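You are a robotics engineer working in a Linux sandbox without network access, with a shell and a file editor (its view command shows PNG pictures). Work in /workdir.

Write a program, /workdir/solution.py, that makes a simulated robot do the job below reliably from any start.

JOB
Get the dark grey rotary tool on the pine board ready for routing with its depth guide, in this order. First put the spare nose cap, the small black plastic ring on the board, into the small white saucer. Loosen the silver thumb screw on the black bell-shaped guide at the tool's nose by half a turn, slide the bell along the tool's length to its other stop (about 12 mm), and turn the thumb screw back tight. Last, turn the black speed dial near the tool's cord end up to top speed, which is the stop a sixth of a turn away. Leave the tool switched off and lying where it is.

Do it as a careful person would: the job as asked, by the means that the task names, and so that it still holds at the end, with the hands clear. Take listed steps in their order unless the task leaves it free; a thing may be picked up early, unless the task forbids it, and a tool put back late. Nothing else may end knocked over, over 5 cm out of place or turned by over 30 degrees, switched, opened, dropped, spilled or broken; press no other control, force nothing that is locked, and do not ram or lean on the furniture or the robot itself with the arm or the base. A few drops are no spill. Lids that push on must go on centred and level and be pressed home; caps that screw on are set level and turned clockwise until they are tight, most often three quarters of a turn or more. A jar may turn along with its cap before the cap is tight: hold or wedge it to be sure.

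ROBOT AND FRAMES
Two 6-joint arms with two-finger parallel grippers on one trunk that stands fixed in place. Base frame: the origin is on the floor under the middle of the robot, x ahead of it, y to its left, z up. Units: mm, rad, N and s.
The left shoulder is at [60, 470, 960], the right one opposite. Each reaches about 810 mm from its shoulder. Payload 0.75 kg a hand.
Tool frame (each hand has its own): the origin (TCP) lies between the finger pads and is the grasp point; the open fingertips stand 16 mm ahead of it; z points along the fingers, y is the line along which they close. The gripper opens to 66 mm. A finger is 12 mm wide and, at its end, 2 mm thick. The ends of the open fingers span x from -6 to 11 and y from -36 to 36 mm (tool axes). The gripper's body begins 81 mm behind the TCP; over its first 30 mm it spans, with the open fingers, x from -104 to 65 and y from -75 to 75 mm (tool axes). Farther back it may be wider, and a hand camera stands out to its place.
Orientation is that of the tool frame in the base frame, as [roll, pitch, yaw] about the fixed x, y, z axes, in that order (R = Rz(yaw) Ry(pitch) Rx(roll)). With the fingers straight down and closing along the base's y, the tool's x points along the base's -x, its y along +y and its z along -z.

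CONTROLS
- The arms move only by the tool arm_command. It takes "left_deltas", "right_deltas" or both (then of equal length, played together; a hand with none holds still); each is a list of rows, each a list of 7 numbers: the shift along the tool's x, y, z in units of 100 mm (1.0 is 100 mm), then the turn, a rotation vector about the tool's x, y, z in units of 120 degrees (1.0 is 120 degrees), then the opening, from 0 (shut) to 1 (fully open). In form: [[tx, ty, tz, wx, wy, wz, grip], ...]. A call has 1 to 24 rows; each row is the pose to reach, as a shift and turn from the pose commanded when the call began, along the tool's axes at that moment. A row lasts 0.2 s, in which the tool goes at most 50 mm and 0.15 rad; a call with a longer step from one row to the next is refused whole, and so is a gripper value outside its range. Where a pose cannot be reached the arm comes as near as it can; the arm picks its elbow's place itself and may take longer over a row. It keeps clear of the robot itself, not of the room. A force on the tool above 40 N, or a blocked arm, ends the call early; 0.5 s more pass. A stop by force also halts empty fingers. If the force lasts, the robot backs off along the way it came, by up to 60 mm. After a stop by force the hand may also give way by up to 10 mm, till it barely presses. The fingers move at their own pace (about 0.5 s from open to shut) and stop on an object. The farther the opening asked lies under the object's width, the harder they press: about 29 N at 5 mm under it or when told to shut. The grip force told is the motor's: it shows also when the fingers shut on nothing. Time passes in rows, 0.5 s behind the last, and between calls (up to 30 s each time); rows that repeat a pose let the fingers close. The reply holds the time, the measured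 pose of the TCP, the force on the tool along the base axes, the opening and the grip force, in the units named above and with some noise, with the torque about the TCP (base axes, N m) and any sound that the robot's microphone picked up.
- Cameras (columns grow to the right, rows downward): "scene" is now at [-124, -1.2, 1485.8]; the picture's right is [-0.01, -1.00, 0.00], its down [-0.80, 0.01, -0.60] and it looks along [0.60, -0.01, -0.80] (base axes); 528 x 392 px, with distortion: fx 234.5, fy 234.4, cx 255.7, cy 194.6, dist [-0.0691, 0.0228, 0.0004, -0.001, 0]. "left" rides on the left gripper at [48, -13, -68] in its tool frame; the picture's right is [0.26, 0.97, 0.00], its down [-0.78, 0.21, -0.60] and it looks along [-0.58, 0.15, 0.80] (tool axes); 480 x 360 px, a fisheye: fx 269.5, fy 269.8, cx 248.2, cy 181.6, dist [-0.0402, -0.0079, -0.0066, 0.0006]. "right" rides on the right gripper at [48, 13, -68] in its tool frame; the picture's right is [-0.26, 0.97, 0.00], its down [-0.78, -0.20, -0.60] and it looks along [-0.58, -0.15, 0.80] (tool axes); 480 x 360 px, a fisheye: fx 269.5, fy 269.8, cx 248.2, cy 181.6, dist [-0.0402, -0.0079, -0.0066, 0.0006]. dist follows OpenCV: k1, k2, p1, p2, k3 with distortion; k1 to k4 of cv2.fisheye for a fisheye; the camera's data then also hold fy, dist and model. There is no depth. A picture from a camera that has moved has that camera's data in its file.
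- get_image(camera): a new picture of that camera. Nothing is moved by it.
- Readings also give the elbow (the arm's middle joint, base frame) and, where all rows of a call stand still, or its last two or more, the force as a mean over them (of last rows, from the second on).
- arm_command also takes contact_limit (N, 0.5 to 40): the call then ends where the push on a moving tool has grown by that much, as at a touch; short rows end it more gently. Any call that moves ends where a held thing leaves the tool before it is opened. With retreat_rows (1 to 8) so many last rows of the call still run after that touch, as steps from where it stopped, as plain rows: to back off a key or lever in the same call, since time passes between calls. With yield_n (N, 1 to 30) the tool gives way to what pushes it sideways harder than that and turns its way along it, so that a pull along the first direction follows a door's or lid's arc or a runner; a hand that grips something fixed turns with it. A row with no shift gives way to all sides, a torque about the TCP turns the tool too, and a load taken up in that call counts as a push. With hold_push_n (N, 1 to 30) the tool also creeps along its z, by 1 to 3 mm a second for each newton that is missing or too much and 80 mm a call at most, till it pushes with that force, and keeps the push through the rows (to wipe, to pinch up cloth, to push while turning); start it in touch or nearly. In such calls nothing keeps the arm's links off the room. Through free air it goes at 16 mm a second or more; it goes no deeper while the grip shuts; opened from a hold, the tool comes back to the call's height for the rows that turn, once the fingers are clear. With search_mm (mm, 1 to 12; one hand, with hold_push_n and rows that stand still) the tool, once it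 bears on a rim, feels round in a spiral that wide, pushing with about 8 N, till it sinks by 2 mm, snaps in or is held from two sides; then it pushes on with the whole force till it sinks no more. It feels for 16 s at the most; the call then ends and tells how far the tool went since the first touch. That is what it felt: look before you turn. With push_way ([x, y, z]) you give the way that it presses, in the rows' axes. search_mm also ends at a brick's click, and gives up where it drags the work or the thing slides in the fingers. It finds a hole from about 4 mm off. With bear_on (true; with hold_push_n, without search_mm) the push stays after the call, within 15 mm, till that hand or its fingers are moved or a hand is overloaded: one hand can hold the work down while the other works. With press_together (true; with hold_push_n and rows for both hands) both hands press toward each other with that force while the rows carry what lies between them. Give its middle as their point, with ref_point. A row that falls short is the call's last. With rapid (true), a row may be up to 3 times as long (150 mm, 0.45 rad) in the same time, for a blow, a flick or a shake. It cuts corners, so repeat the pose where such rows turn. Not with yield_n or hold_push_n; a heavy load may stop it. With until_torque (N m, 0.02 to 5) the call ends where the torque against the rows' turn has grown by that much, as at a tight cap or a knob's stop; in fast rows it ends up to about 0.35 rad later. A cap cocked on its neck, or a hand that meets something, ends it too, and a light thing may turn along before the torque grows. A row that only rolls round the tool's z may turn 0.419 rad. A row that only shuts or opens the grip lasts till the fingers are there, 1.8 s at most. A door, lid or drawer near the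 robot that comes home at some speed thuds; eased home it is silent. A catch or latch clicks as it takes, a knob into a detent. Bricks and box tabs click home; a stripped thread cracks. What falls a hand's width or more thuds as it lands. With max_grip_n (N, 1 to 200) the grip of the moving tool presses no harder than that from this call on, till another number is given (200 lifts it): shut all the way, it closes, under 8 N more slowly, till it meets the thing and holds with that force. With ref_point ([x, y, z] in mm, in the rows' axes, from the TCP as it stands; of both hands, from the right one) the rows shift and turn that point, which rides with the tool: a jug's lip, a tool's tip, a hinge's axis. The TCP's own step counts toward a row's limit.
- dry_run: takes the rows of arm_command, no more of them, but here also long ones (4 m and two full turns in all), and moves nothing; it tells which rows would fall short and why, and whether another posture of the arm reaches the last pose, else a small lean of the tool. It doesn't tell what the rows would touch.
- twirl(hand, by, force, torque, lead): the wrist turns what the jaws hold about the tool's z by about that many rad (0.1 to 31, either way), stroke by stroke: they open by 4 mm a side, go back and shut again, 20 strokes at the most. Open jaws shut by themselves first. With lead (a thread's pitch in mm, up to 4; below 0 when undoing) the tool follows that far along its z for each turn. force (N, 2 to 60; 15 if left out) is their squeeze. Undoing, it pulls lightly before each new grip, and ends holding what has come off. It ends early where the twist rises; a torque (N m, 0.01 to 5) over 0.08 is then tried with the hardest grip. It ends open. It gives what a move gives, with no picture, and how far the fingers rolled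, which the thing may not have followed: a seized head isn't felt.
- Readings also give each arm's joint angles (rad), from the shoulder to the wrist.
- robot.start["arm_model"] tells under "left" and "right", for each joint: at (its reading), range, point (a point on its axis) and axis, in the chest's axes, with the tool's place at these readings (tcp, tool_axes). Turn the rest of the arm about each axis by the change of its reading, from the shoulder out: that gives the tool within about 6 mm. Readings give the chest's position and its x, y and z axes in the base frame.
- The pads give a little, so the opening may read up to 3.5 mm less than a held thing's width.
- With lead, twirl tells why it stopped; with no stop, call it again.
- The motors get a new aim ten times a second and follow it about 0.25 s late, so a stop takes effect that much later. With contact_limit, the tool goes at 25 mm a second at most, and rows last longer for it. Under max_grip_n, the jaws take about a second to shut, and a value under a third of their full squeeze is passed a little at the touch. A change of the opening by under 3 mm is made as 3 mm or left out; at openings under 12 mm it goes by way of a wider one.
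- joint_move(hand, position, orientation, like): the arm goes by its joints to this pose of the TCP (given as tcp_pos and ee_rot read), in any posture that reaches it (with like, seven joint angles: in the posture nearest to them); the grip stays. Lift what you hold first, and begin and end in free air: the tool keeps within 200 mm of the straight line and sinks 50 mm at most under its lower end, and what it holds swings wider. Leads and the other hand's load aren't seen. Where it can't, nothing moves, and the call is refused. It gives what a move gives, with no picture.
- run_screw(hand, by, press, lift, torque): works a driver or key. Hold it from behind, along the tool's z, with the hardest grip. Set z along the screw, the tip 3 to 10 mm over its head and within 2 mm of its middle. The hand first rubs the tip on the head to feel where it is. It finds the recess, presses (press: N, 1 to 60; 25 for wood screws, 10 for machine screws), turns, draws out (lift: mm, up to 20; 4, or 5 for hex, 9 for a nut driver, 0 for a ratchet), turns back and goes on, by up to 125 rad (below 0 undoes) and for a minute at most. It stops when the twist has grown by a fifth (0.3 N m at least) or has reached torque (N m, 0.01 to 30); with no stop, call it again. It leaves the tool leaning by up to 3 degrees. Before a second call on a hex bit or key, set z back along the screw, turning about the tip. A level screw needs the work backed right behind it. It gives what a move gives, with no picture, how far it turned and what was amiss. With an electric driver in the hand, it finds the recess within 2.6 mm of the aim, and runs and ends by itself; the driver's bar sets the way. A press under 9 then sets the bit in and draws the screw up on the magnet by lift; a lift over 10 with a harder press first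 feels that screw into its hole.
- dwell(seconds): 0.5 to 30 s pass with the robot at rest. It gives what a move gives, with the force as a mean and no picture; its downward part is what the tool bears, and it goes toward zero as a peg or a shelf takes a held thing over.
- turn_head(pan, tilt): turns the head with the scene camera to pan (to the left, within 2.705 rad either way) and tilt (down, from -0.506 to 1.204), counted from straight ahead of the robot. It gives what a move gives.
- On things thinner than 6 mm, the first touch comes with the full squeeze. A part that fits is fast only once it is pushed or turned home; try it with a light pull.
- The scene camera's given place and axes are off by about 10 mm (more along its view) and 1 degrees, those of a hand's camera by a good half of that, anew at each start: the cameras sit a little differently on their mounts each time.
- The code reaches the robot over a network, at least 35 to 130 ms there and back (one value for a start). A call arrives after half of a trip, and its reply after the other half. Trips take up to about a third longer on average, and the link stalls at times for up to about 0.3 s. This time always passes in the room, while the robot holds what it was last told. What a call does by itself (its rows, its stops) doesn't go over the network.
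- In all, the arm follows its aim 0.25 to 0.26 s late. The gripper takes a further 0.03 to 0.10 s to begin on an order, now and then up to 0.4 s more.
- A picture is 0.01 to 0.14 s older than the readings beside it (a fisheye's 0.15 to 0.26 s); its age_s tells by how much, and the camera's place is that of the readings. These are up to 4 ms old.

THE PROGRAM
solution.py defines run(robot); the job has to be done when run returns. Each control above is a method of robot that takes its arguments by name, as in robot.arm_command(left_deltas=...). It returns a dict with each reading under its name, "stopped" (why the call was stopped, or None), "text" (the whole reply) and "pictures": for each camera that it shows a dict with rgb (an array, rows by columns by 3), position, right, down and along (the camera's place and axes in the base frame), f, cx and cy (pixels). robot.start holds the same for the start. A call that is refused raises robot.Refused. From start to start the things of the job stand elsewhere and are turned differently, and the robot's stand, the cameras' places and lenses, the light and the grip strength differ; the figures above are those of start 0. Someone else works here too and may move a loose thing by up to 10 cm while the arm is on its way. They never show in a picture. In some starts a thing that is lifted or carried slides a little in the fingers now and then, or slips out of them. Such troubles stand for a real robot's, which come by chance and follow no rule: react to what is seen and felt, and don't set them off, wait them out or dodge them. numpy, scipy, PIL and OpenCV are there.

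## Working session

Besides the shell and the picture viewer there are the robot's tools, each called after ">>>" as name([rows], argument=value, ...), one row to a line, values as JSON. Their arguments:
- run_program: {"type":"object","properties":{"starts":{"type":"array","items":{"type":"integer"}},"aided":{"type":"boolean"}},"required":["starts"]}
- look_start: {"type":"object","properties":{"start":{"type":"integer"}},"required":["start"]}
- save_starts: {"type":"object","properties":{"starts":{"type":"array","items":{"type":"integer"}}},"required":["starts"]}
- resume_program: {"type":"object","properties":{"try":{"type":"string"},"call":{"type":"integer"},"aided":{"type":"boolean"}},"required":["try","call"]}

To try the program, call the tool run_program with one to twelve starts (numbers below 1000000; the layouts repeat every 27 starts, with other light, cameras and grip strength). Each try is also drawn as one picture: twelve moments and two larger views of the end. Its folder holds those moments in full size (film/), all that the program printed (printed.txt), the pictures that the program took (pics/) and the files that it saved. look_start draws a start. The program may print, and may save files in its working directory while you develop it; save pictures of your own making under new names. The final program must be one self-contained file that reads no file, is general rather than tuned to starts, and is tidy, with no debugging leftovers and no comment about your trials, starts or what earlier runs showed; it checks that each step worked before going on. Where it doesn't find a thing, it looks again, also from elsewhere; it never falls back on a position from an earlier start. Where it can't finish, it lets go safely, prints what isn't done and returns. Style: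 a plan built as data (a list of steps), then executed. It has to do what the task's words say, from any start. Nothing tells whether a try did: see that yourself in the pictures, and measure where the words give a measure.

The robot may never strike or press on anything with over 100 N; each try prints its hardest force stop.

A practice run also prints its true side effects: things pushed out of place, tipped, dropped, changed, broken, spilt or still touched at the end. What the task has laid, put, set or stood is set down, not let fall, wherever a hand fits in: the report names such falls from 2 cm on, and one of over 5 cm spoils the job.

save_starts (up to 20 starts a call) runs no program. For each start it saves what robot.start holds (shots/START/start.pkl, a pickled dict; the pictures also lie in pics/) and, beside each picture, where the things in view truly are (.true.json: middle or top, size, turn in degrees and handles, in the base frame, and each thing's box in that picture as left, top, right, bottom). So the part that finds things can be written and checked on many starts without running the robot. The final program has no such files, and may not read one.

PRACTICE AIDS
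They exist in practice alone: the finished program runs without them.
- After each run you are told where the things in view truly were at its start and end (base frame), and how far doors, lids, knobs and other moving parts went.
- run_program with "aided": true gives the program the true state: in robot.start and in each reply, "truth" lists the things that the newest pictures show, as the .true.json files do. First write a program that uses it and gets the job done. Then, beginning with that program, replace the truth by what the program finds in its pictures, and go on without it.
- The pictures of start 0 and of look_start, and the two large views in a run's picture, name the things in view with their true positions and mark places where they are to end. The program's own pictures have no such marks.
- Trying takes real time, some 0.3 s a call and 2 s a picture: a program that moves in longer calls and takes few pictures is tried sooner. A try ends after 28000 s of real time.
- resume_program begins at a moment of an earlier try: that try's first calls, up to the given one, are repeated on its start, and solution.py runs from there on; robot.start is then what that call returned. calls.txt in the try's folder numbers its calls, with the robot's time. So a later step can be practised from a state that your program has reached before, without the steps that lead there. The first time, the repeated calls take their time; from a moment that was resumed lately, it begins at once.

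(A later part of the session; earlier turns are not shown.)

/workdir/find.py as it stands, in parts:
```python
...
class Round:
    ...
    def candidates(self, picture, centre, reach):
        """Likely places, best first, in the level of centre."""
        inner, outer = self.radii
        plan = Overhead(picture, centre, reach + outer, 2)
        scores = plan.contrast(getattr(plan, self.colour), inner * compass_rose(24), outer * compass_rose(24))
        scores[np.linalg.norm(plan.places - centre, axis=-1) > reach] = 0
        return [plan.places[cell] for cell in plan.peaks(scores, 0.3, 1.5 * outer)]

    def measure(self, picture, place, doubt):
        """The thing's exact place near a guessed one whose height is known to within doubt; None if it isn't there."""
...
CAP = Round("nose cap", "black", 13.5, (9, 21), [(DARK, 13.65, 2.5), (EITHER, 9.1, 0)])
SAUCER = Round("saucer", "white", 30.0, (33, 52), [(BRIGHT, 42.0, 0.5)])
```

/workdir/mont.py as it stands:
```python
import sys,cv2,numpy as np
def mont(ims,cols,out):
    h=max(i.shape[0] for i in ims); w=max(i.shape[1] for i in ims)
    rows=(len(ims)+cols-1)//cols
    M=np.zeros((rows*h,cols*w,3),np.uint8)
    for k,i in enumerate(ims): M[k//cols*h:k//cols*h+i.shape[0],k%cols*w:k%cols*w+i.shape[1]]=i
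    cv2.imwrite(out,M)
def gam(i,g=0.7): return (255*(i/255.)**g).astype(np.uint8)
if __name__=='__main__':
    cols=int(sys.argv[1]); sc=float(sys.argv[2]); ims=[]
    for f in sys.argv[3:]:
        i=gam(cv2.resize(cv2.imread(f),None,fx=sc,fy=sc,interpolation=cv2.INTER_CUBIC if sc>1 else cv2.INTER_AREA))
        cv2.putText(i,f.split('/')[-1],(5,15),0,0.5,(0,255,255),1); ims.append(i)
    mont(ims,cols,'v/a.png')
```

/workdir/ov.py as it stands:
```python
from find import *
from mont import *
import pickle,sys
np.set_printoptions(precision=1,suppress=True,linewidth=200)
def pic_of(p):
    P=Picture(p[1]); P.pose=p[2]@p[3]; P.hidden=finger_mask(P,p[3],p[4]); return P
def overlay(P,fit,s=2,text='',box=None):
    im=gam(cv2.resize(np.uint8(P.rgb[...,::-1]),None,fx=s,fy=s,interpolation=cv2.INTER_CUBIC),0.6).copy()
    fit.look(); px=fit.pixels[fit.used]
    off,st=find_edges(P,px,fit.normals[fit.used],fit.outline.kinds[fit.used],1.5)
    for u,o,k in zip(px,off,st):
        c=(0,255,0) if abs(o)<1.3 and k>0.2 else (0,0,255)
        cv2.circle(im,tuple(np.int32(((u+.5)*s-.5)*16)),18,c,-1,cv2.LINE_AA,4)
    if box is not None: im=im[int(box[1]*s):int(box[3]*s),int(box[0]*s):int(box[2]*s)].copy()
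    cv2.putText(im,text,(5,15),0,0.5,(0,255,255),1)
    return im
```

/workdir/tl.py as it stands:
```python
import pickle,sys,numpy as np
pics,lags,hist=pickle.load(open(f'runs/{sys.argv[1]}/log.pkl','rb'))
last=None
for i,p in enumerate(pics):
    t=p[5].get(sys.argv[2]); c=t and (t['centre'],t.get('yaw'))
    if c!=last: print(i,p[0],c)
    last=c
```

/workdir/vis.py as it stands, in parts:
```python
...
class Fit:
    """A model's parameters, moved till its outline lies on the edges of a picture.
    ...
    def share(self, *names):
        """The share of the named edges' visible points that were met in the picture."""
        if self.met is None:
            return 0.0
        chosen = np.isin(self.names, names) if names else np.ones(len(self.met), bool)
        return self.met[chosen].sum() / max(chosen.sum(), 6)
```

>>> run_program(starts=[0], aided=true)

```text
start 0: the program ran to its end; ended at 457 s after 287 calls; force stops 0; side effects: saucer was pushed out of place; picture: runs/020_start0/film.png
truly, at the start (base frame, mm): nose cap middle [565.0, -76.0, 786.0], turned 90.0 degrees; oil saucer middle [411.0, 71.0, 794.0], turned -180.0 degrees; depth guide bell middle [510.0, 10.0, 812.0], slid to -0.0 (shut 0.0, open 12.0); rotary tool speed dial middle [510.0, 173.0, 835.0], turned to 120.0 degrees (shut 0.0, open 180.0); collet wrench middle [460.0, -87.0, 780.0], turned 99.0 degrees; spiral cutting bit middle [509.0, -58.0, 780.0], turned 163.0 degrees; depth guide middle [510.0, 29.0, 808.0], turned -180.0 degrees; disc grinding stone middle [528.0, -84.0, 785.0], turned -74.0 degrees; rotary tool power switch middle [510.0, 139.0, 834.0], slid to 0.0 (shut 0.0, open 13.0); rotary tool middle [510.0, 136.0, 805.0], turned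 -180.0 degrees; pine board middle [487.0, 83.0, 769.0], turned 104.0 degrees
truly, at the end (base frame, mm): nose cap middle [432.0, -14.0, 794.0], turned 123.0 degrees; oil saucer middle [429.0, -16.0, 794.0], turned -173.0 degrees; depth guide bell middle [506.0, -5.0, 812.0], slid to 12.0 (shut 0.0, open 12.0); rotary tool speed dial middle [507.0, 169.0, 836.0], turned to 180.0 degrees (shut 0.0, open 180.0); rotary tool middle [507.0, 133.0, 806.0], turned 180.0 degrees; collet wrench middle [460.0, -87.0, 780.0], turned 99.0 degrees; shaft lock button middle [507.0, 53.0, 825.0], slid to -0.0 (shut 0.0, open 3.0)
truly, parts that move: depth guide bell slides from 0 (shut) to 12 (open) mm: -0 at the start, -0 to 12 on the way, 12 at the end; rotary tool speed dial turns from 0 (shut) to 180 (open) degrees: 120 at the start, 120 to 180 on the way, 180 at the end; rotary tool power switch slides from 0 (shut) to 13 (open) mm: 0 at the start, 0 to 0 on the way, -0 at the end; depth guide thumb screw turns from 0 (shut) to 180 (open) degrees: 0 at the start, 0 to 180 on the way, 0 at the end; shaft lock button slides from 0 (shut) to 3 (open) mm: -0 at the start, -0 to -0 on the way, -0 at the end; collet nut turns from 0 (shut) to 180 (open) degrees: 0 at the start, 0 to 0 on the way, 0 at the end; rotary tool spindle turns from 0 (shut) to 360 (open) degrees: 0 at the start, 0 to 0 on the way, -0 at the end
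e 86r sh 0.75 sl 12.0 d 5.8 1.6 
> held True gap 13.7 miss [1.8 0.7 0. ] ang -25 t 361.0 | screw -0.0 504 11 838 bell 12.0 dial 120.0 yaw 179.0
  see 87r sh 0.73 sl 12.0 d 0.2 0.2 
  see 88r sh 0.72 sl 11.9 d 5.9 1.6 
  trim True 1 elbow 0.93 lean 33 z [-1.9 -1.4] [-0.   0.4 -1.4]
  see 89r sh 0.81 sl 11.8 d 0.3 0.3 
> held True gap 13.3 miss [ 0.1 -0.3 -1.2] ang 26 t 369.2 | screw -0.0 505 12 838 bell 12.0 dial 120.0 yaw 179.0
  see 90r sh 0.74 sl 11.9 d 6.0 1.5 
> held True gap 13.7 miss [-0.2 -0.  -0.2] ang -25 t 373.9 | screw -0.0 505 12 838 bell 12.0 dial 120.0 yaw 179.0
  see 91r sh 0.76 sl 11.8 d 1.8 0.5 
> slide 11.8 t 376.8 | screw -0.0 506 14 838 bell 12.0 dial 120.0 yaw 179.0
> end t 378.0 | screw -0.0 507 14 838 bell 12.0 dial 120.0 yaw 179.0
== steady the tool by its thumb screw
> end t 382.1 | screw 0.0 506 14 838 bell 12.0 dial 120.0 yaw 179.0
== turn the speed dial up to its stop
  peaks 92 ['0.91', '0.66', '0.66', '0.42'] max 0.91
  see 92l sh 0.82/0.54/0.44/0.48/0.49 sl 11.8 d 10.8 4.9 
  see 93l sh 0.79 sl 12.0 d 5.0 1.1 
  see 94l sh 0.77 sl 12.0 d 1.9 1.3 
  see 95l sh 0.75 sl 12.0 d 1.0 0.7 
  see 96l sh 0.81 sl 11.9 d 0.9 0.3 
  see 97l sh 0.83 sl 11.9 d 0.2 0.1 
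  see 98l sh 0.72 sl 11.9 d 0.7 0.1 
  see 99l sh 0.67 sl 11.9 d 2.6 0.4 
  trim True 2 elbow 1.43 lean 17 z [-3.1 -1.4 -0.5] [-0.2  0.2 -0.5]
  see 100l sh 0.62 sl 11.9 d 0.8 0.2 
> held True gap 20.7 miss [-0.1  0.6 -1.3] ang -20 t 415.2 | screw -0.0 506 12 838 bell 12.0 dial 120.0 yaw 179.0
  see 101l sh 0.63 sl 11.9 d 2.5 0.4 
> held True gap 20.7 miss [-0.2  0.3 -1.5] ang 20 t 419.0 | screw 0.0 506 13 838 bell 12.0 dial 158.3 yaw 179.0
  see 102l sh 0.73 sl 12.0 d 1.4 0.2 
> face 38.0 t 423.6 | screw -0.0 506 13 838 bell 12.0 dial 158.3 yaw 179.0
  see 103l sh 0.75 sl 12.0 d 1.1 0.1 
  see 104l sh 0.68 sl 12.0 d 3.6 0.5 
  trim True 1 elbow 1.43 lean 17 z [-2.2 -1.1] [-0.4  0.4 -1.1]
  see 105l sh 0.67 sl 11.9 d 2.1 0.8 
> held True gap 20.7 miss [ 0.5  0.1 -1.8] ang -20 t 432.9 | screw -0.0 506 13 838 bell 12.0 dial 157.4 yaw 179.0
  see 106l sh 0.71 sl 11.9 d 2.1 0.4 
> held True gap 20.7 miss [-1.6  0.5 -1.7] ang 19 t 436.6 | screw -0.0 506 13 838 bell 12.0 dial 180.0 yaw 180.0
  see 107l sh 0.73 sl 12.0 d 1.5 0.2 
> face 60.0 t 440.4 | screw -0.0 506 12 838 bell 12.0 dial 180.0 yaw 180.0
> end t 440.4 | screw -0.0 506 12 838 bell 12.0 dial 180.0 yaw 180.0
== take the hands clear
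> end t 457.1 | screw 0.0 506 12 838 bell 12.0 dial 180.0 yaw 180.0
All steps are done.
```

```bash
cd /workdir && sed -n 1,75p runs/020_start0/printed.txt | cut -c1-220; python3 tl.py 020_start0 'oil saucer'
```

```text
== take the hands clear
> end t 9.4 | screw None None bell -0.0 dial 120.0 yaw -180.0
== find the rotary tool
keys ['stopped', 'text', 'taken', 'truth', 'pictures']
  peaks 0 ['0.97'] max 0.97
  mount right [0.2 1.5 1.1] 0.88
  peaks 4 ['0.96', '0.55', '0.41'] max 0.96
  see 4r sh 0.72/0.74/0.31/0.39/0.32 sl 1.1 d 7.0 3.8 
> end t 31.8 | screw 0.0 510 27 838 bell -0.0 dial 120.0 yaw -180.0
== put the nose cap into the saucer
  peaks 5 ['0.90', '0.36', '0.34', '0.34'] max 0.90
  peaks 6 ['0.92', '0.48'] max 0.92
  meas saucer 6 [405.2  88.3 811.4] -> [406.2  80.3 818.1] 0.88
  peaks 6 [] max 0.00
  peaks 7 ['0.93', '0.93', '0.85', '0.75'] max 0.93
  peaks 8 ['0.96', '0.68', '0.49'] max 0.96
  meas nose cap 8 [555.2 -69.7 794.9] -> [561.3 -68.1 798. ] 0.80
  twist -0.27
  meas nose cap 9 [561.3 -68.1 798. ] -> [560.9 -71.2 797.9] 0.74
  meas nose cap 10 [560.9 -71.2 797.9] -> [560.2 -73.3 797.6] 0.79
  meas nose cap 11 [560.2 -73.3 797.6] -> [560.  -74.3 796.8] 0.80
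  trim True 3 elbow 1.10 lean 28 z [-5.1 -2.5 -2.1  0.4] [-0.  -0.4  0.4]
  cap gap 27.8 foot [560.  -74.3 783.3] true [564.0, -75.0, 786.0]
  cap gap 27.4 foot [434.  -61.1 824.3] true [437.0, -62.0, 826.0]
  cap gap 27.4 foot [405.5  79.8 826.4] true [409.0, 79.0, 827.0]
  meas saucer 12 [406.2  80.3 818.1] -> [407.3  75.8 814.2] 0.67
  cap gap 27.4 foot [408.7  77.2 812.5] true [412.0, 76.0, 813.0]
  meas saucer 13 [407.3  75.8 814.2] -> None 0.53
  peaks 14 ['0.92', '0.35'] max 0.92
  meas saucer 14 [398.2  80.3 818.1] -> [403.7  78.  820.8] 0.63
  cap gap 27.4 foot [403.7  77.  831.1] true [407.0, 76.0, 831.0]
  meas saucer 15 [403.7  78.  820.8] -> [407.3  76.  814.7] 0.62
  cap gap 27.4 foot [408.2  75.4 811.5] true [412.0, 74.0, 812.0]
  meas saucer 16 [407.3  76.  814.7] -> None 0.55
Could not put the nose cap into the saucer: the saucer is not where it was.
== take the hands clear
  cap gap 27.4 foot [435.2 -58.8 816.5] true [439.0, -59.0, 818.0]
  cap gap 27.4 foot [558.1 -76.9 820.4] true [561.0, -77.0, 822.0]
  cap gap 27.4 foot [559.  -74.7 784.7] true [562.0, -74.0, 786.0]
> end t 95.8 | screw 0.0 510 27 838 bell -0.0 dial 120.0 yaw -180.0
== find the rotary tool
  peaks 17 ['0.95'] max 0.95
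  peaks 18 ['0.96', '0.56', '0.46'] max 0.96
  see 18r sh 0.75/0.76/0.28/0.38/0.34 sl 1.1 d 7.1 4.0 
> end t 114.8 | screw 0.0 510 27 838 bell -0.0 dial 120.0 yaw -180.0
== put the nose cap into the saucer
  peaks 19 ['0.78', '0.35', '0.34', '0.33'] max 0.78
  peaks 20 ['0.90'] max 0.90
  meas saucer 20 [421.3  -1.7 811.2] -> [425.3  -6.7 815.8] 1.00
  peaks 20 [] max 0.00
  peaks 21 ['0.81', '0.77', '0.73', '0.72'] max 0.81
  peaks 22 ['0.98', '0.64', '0.42', '0.38'] max 0.98
  meas nose cap 22 [557.3 -67.7 794.7] -> [559.3 -67.1 800.9] 0.90
  twist -0.09
  meas nose cap 23 [559.3 -67.1 800.9] -> [558.8 -70.2 799.9] 0.82
  meas nose cap 24 [558.8 -70.2 799.9] -> [558.2 -72.3 798.8] 0.78
  meas nose cap 25 [558.2 -72.3 798.8] -> [557.9 -73.  798.2] 0.77
  trim True 1 elbow 1.10 lean 27 z [-5.8 -0.5] [ 1.   0.3 -0.5]
  cap gap 27.8 foot [557.9 -73.  784.7] true [562.0, -75.0, 786.0]
  cap gap 27.8 foot [434.1 -60.2 822.4] true [439.0, -62.0, 823.0]
  cap gap 27.8 foot [422.  -7. 827.] true [428.0, -9.0, 828.0]
  meas saucer 26 [425.3  -6.7 815.8] -> [425.7 -11.5 813.3] 0.83
  cap gap 27.8 foot [427.4 -11.2 810.9] true [433.0, -13.0, 812.0]
  meas saucer 27 [425.7 -11.5 813.3] -> [426.2 -12.3 813.4] 0.83
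  cap gap 27.8 foot [427.4 -11.6 793.5] true [433.0, -14.0, 795.0]
  peaks 28 ['0.86'] max 0.86
  meas saucer 28 [417.3  -4.7 815.8] -> [424.7  -6.3 815.9] 1.00
  peaks 28 ['0.97'] max 0.97
> end t 156.9 | screw 0.0 510 27 838 bell -0.0 dial 120.0 yaw -180.0
== steady the tool by its body
  mount left [-0.8  1.1  4.2] 0.97
  peaks 32 ['0.86', '0.84', '0.59'] max 0.86
  see 32l sh 0.82/0.41/0.81/0.42/0.37 sl 0.0 d 18.9 5.5 
  see 33l sh 0.91 sl 0.0 d 4.2 0.6 
  see 34l sh 0.83 sl 0.0 d 1.7 0.2 
0 scene ([411.0, 71.0, 794.0], -180.0)
17 scene ([429.0, -17.0, 794.0], -174.0)
28 right ([429.0, -16.0, 794.0], -173.0)
```

View /workdir/runs/020_start0/film.png

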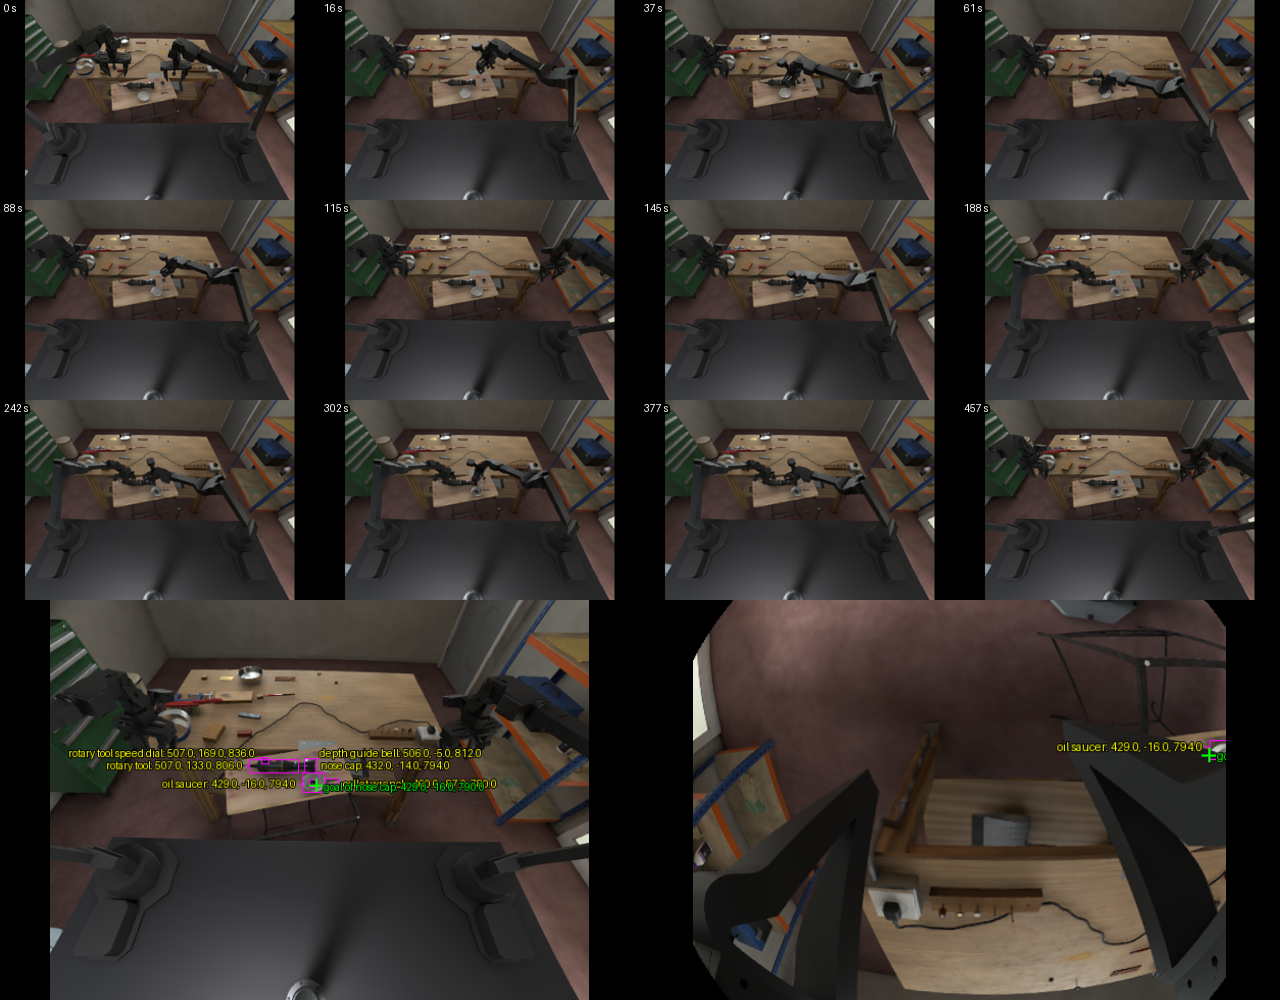

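```bash
cd /workdir && cat > om.py <<'E'
from ov import *
import find
pics,_,_=pickle.load(open(f'runs/{sys.argv[1]}/log.pkl','rb'))
F=[]
old=Fit.refine
def ref(self,*a): F.append(self); return old(self,*a)
Fit.refine=ref
ims=[]
for a in sys.argv[2:]:
    th={'c':CAP,'s':SAUCER}[a[0]]; i=int(a[1:]); p=pics[i]; P=pic_of(p)
    t=p[5]['nose cap' if th is CAP else 'oil saucer']['centre']
    g=np.r_[t[:2],779+th.height+4]; c=th.candidates(P,g,40); 
    r=th.measure(P,c[0] if c else g,6); f=F[-1]
    ims.append(overlay(P,f,1.1,'%s %.2f %s'%(a,f.share(),r)))
mont(ims,3,'v/a.png')
E
python3 om.py 020_start0 s12 s13 s14 s16 s27 s28 c8 c9 c11
```

```text
(no output)
```

View /workdir/v/a.png

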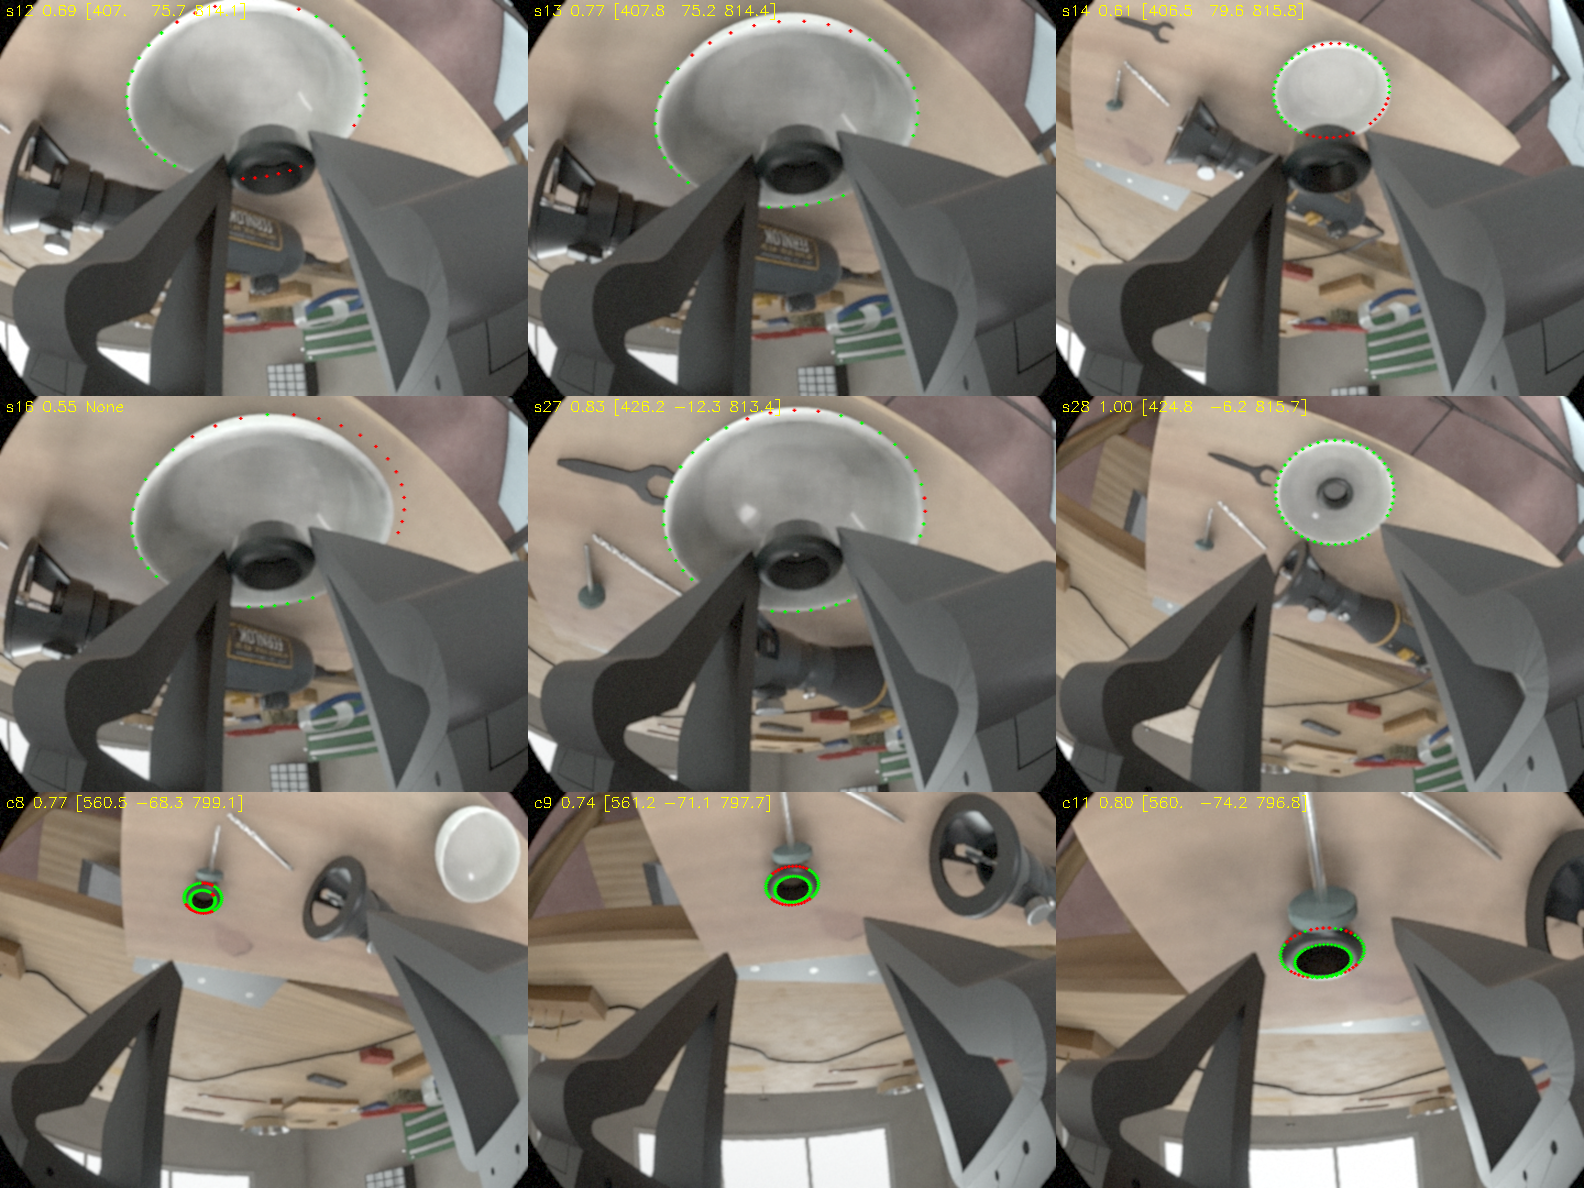

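```bash
cd /workdir && sed -n 76,200p runs/020_start0/printed.txt | cut -c1-170
```

```text
  see 35l sh 0.80 sl 0.0 d 1.3 0.6 
  see 36l sh 0.81 sl 0.0 d 0.2 0.2 
  trim True 3 elbow 1.43 lean 34 z [-4.  -1.7 -1.7 -0.4] [ 1.4  2.2 -0.4]
> end t 188.2 | screw 0.0 510 27 838 bell -0.0 dial 120.0 yaw -180.0
== loosen the thumb screw
  peaks 37 ['0.92', '0.84', '0.61', '0.54'] max 0.92
  see 37r sh 0.71/0.71/0.36/0.41/0.38 sl 0.8 d 12.7 4.8 
  see 38r sh 0.71 sl 0.4 d 3.5 0.8 
  see 39r sh 0.70 sl 0.3 d 1.6 0.5 
  see 40r sh 0.65 sl 0.0 d 1.5 0.6 
  see 41r sh 0.62 sl 0.0 d 0.3 0.3 
  see 42r sh 0.65 sl 0.0 d 0.3 0.1 
> slide 0.0 t 207.3 | screw 0.0 510 27 838 bell 0.0 dial 120.0 yaw -180.0
  see 43r sh 0.71 sl 0.8 d 4.9 2.0 
  see 44r sh 0.77 sl 0.1 d 7.3 1.7 
  trim True 2 elbow 0.96 lean 38 z [-6.9 -4.1 -0.8] [-0.8  0.1 -0.8]
  see 45r sh 0.70 sl 0.0 d 0.4 0.6 
> held True gap 13.7 miss [-0.  -0.1 -0.7] ang -26 t 218.5 | screw 0.0 510 27 838 bell 0.0 dial 120.0 yaw -180.0
  see 46r sh 0.69 sl 0.6 d 7.7 2.0 
> held True gap 13.3 miss [ 0.2 -0.1 -1.1] ang 26 t 223.2 | screw 47.3 510 26 839 bell 0.0 dial 120.0 yaw -180.0
  see 47r sh 0.75 sl 0.4 d 0.8 0.5 
  see 48r sh 0.75 sl 0.2 d 7.4 1.8 
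  trim True 1 elbow 0.96 lean 37 z [-6.3  0.1] [0.5 0.3 0.1]
  see 49r sh 0.71 sl 0.2 d 0.3 0.6 
> held True gap 13.3 miss [ 0.1  0.1 -0.2] ang -26 t 231.8 | screw 47.5 510 27 838 bell 0.0 dial 120.0 yaw 180.0
  see 50r sh 0.75 sl 0.7 d 7.6 2.1 
> held True gap 13.3 miss [ 0.4  0.1 -0.8] ang 26 t 236.4 | screw 107.0 510 27 838 bell -0.0 dial 120.0 yaw 180.0
  see 51r sh 0.76 sl 0.4 d 0.4 0.3 
  see 52r sh 0.76 sl 0.2 d 7.1 1.8 
  trim True 2 elbow 0.95 lean 37 z [-5.  -1.6 -0.5] [-0.4 -0.1 -0.5]
  see 53r sh 0.71 sl 0.2 d 0.4 0.4 
> held True gap 13.7 miss [ 0.1  0.  -0.7] ang -26 t 245.9 | screw 107.1 510 27 838 bell -0.0 dial 120.0 yaw 180.0
  see 54r sh 0.63 sl 0.6 d 7.5 1.1 
> held True gap 13.3 miss [-0.5 -0.6 -0.7] ang 26 t 250.3 | screw 151.6 510 26 838 bell 0.8 dial 120.0 yaw 180.0
  see 55r sh 0.75 sl 0.4 d 1.3 1.2 
  see 56r sh 0.75 sl 0.7 d 7.5 1.6 
  trim True 1 elbow 0.95 lean 37 z [-5.3  0. ] [-0.2  0.3  0. ]
  see 57r sh 0.70 sl 0.5 d 0.4 0.5 
> held True gap 13.7 miss [0.2 0.1 0.6] ang -26 t 259.0 | screw 151.6 510 27 838 bell 0.6 dial 120.0 yaw 180.0
  see 58r sh 0.71 sl 1.5 d 8.5 1.6 
> held True gap 13.3 miss [ 0.1 -0.3 -0.5] ang 26 t 263.6 | screw 180.0 511 26 839 bell 1.2 dial 120.0 yaw -180.0
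  see 59r sh 0.72 sl 1.2 d 0.8 0.6 
  see 60r sh 0.76 sl 1.0 d 7.4 1.7 
  trim True 1 elbow 0.94 lean 37 z [-7.8 -0.4] [ 0.4  0.5 -0.4]
  see 61r sh 0.73 sl 0.6 d 0.4 0.5 
> held True gap 13.7 miss [0.  0.1 0.3] ang -26 t 272.5 | screw 180.0 510 26 838 bell 0.8 dial 120.0 yaw 180.0
  see 62r sh 0.73 sl 1.4 d 7.5 1.7 
> held True gap 13.3 miss [ 0.2  0.1 -0.5] ang 26 t 277.2 | screw 180.0 511 26 838 bell 1.1 dial 120.0 yaw -180.0
> end t 277.2 | screw 180.0 511 26 838 bell 1.1 dial 120.0 yaw -180.0
== slide the bell to its other stop
  see 63r sh 0.76 sl 0.8 d 7.2 1.5 
  trim True 2 elbow 0.93 lean 36 z [-5.7  2.1 -0.2] [-0.8 -1.6 -0.2]
  see 64r sh 0.73 sl 0.3 d 0.4 0.4 
> held True gap 13.7 miss [ 1.4  0.5 -1. ] ang -26 t 286.4 | screw 180.0 510 27 838 bell 0.2 dial 120.0 yaw -180.0
  see 65r sh 0.73 sl 0.3 d 0.0 0.1 
> slide 0.3 t 286.4 | screw 180.0 510 27 838 bell 0.2 dial 120.0 yaw -180.0
  see 66r sh 0.77 sl 4.4 d 1.9 0.5 
> slide 4.4 t 289.2 | screw 179.4 508 22 838 bell 4.4 dial 120.0 yaw 179.0
  see 67r sh 0.74 sl 8.4 d 0.7 0.3 
> slide 8.4 t 291.9 | screw 179.4 508 18 838 bell 8.5 dial 120.0 yaw 179.0
  see 68r sh 0.75 sl 11.9 d 0.4 0.2 
> slide 11.9 t 294.5 | screw 179.2 507 14 838 bell 12.0 dial 120.0 yaw 179.0
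> end t 294.5 | screw 179.2 507 14 838 bell 12.0 dial 120.0 yaw 179.0
== tighten the thumb screw
  see 69r sh 0.72 sl 12.0 d 0.3 0.3 
  see 70r sh 0.78 sl 11.8 d 5.6 1.7 
  trim True 1 elbow 0.91 lean 33 z [-3.5 -0.7] [ 0.1 -0.7 -0.7]
  see 71r sh 0.79 sl 11.9 d 0.9 0.4 
> held False gap 14.4 miss [0.5 1.3 3.8] ang 26 t 303.5 | screw 180.0 507 14 838 bell 12.0 dial 120.0 yaw 179.0
  see 72r sh 0.78 sl 12.0 d 0.2 0.5 
  trim True 2 elbow 0.91 lean 32 z [3.8 1.2 0.2] [-0.1 -1.3  0.2]
  see 73r sh 0.78 sl 11.8 d 0.4 0.2 
> held True gap 13.3 miss [ 0.5  1.4 -0.3] ang 26 t 308.4 | screw 179.8 507 14 838 bell 12.0 dial 120.0 yaw 179.0
  see 74r sh 0.73 sl 11.9 d 5.7 1.7 
> held True gap 13.3 miss [0.9 0.6 0.1] ang -26 t 315.0 | screw 129.9 507 13 838 bell 12.0 dial 120.0 yaw 180.0
  see 75r sh 0.74 sl 11.9 d 0.3 0.5 
  see 76r sh 0.79 sl 11.9 d 5.5 1.6 
  trim True 2 elbow 0.92 lean 33 z [-5.6 -1.9  0.9] [-0.5 -0.1  0.9]
  see 77r sh 0.82 sl 11.9 d 0.4 0.5 
> held True gap 13.7 miss [ 0.2 -0.2  0.8] ang 26 t 324.5 | screw 129.9 507 13 838 bell 12.0 dial 120.0 yaw 179.0
  see 78r sh 0.49/0.76 sl 12.0 d 7.4 1.8 
> held True gap 13.7 miss [0.3 0.  0.8] ang -26 t 331.2 | screw 78.6 505 11 838 bell 12.0 dial 120.0 yaw 179.0
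  see 79r sh 0.73 sl 12.0 d 0.2 0.4 
  see 80r sh 0.78 sl 11.9 d 5.5 1.4 
  trim True 1 elbow 0.91 lean 32 z [-1.1 -0.9] [ 0.2 -0.2 -0.9]
  see 81r sh 0.78 sl 11.9 d 0.2 0.2 
> held True gap 13.3 miss [ 0.2 -0.1 -1. ] ang 26 t 340.5 | screw 78.5 505 11 838 bell 12.0 dial 120.0 yaw 179.0
  see 82r sh 0.76 sl 12.0 d 7.4 1.4 
> held True gap 13.3 miss [-0.   0.  -0.6] ang -26 t 347.2 | screw 23.7 503 10 838 bell 12.0 dial 120.0 yaw 179.0
  see 83r sh 0.71 sl 12.0 d 0.5 0.2 
  see 84r sh 0.78 sl 11.8 d 5.6 1.4 
  trim True 2 elbow 0.92 lean 32 z [-4.2 -2.8 -1.3] [-0.1 -0.4 -1.3]
  see 85r sh 0.77 sl 11.9 d 0.8 0.3 
> held True gap 13.7 miss [ 0.3  0.1 -0. ] ang 26 t 356.4 | screw 23.8 504 11 838 bell 12.0 dial 120.0 yaw 179.0
  see 86r sh 0.75 sl 12.0 d 5.8 1.6 
> held True gap 13.7 miss [1.8 0.7 0. ] ang -25 t 361.0 | screw -0.0 504 11 838 bell 12.0 dial 120.0 yaw 179.0
  see 87r sh 0.73 sl 12.0 d 0.2 0.2 
  see 88r sh 0.72 sl 11.9 d 5.9 1.6 
  trim True 1 elbow 0.93 lean 33 z [-1.9 -1.4] [-0.   0.4 -1.4]
  see 89r sh 0.81 sl 11.8 d 0.3 0.3 
> held True gap 13.3 miss [ 0.1 -0.3 -1.2] ang 26 t 369.2 | screw -0.0 505 12 838 bell 12.0 dial 120.0 yaw 179.0
  see 90r sh 0.74 sl 11.9 d 6.0 1.5 
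> held True gap 13.7 miss [-0.2 -0.  -0.2] ang -25 t 373.9 | screw -0.0 505 12 838 bell 12.0 dial 120.0 yaw 179.0
  see 91r sh 0.76 sl 11.8 d 1.8 0.5 
> slide 11.8 t 376.8 | screw -0.0 506 14 838 bell 12.0 dial 120.0 yaw 179.0
> end t 378.0 | screw -0.0 507 14 838 bell 12.0 dial 120.0 yaw 179.0
== steady the tool by its thumb screw
> end t 382.1 | screw 0.0 506 14 838 bell 12.0 dial 120.0 yaw 179.0
== turn the speed dial up to its stop
  peaks 92 ['0.91', '0.66', '0.66', '0.42'] max 0.91
  see 92l sh 0.82/0.54/0.44/0.48/0.49 sl 11.8 d 10.8 4.9 
  see 93l sh 0.79 sl 12.0 d 5.0 1.1 
  see 94l sh 0.77 sl 12.0 d 1.9 1.3 
  see 95l sh 0.75 sl 12.0 d 1.0 0.7 
  see 96l sh 0.81 sl 11.9 d 0.9 0.3 
  see 97l sh 0.83 sl 11.9 d 0.2 0.1 
  see 98l sh 0.72 sl 11.9 d 0.7 0.1 
  see 99l sh 0.67 sl 11.9 d 2.6 0.4 
  trim True 2 elbow 1.43 lean 17 z [-3.1 -1.4 -0.5] [-0.2  0.2 -0.5]
  see 100l sh 0.62 sl 11.9 d 0.8 0.2 
> held True gap 20.7 miss [-0.1  0.6 -1.3] ang -20 t 415.2 | screw -0.0 506 12 838 bell 12.0 dial 120.0 yaw 179.0
  see 101l sh 0.63 sl 11.9 d 2.5 0.4 
> held True gap 20.7 miss [-0.2  0.3 -1.5] ang 20 t 419.0 | screw 0.0 506 13 838 bell 12.0 dial 158.3 yaw 179.0
  see 102l sh 0.73 sl 12.0 d 1.4 0.2 
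> face 38.0 t 423.6 | screw -0.0 506 13 838 bell 12.0 dial 158.3 yaw 179.0
```

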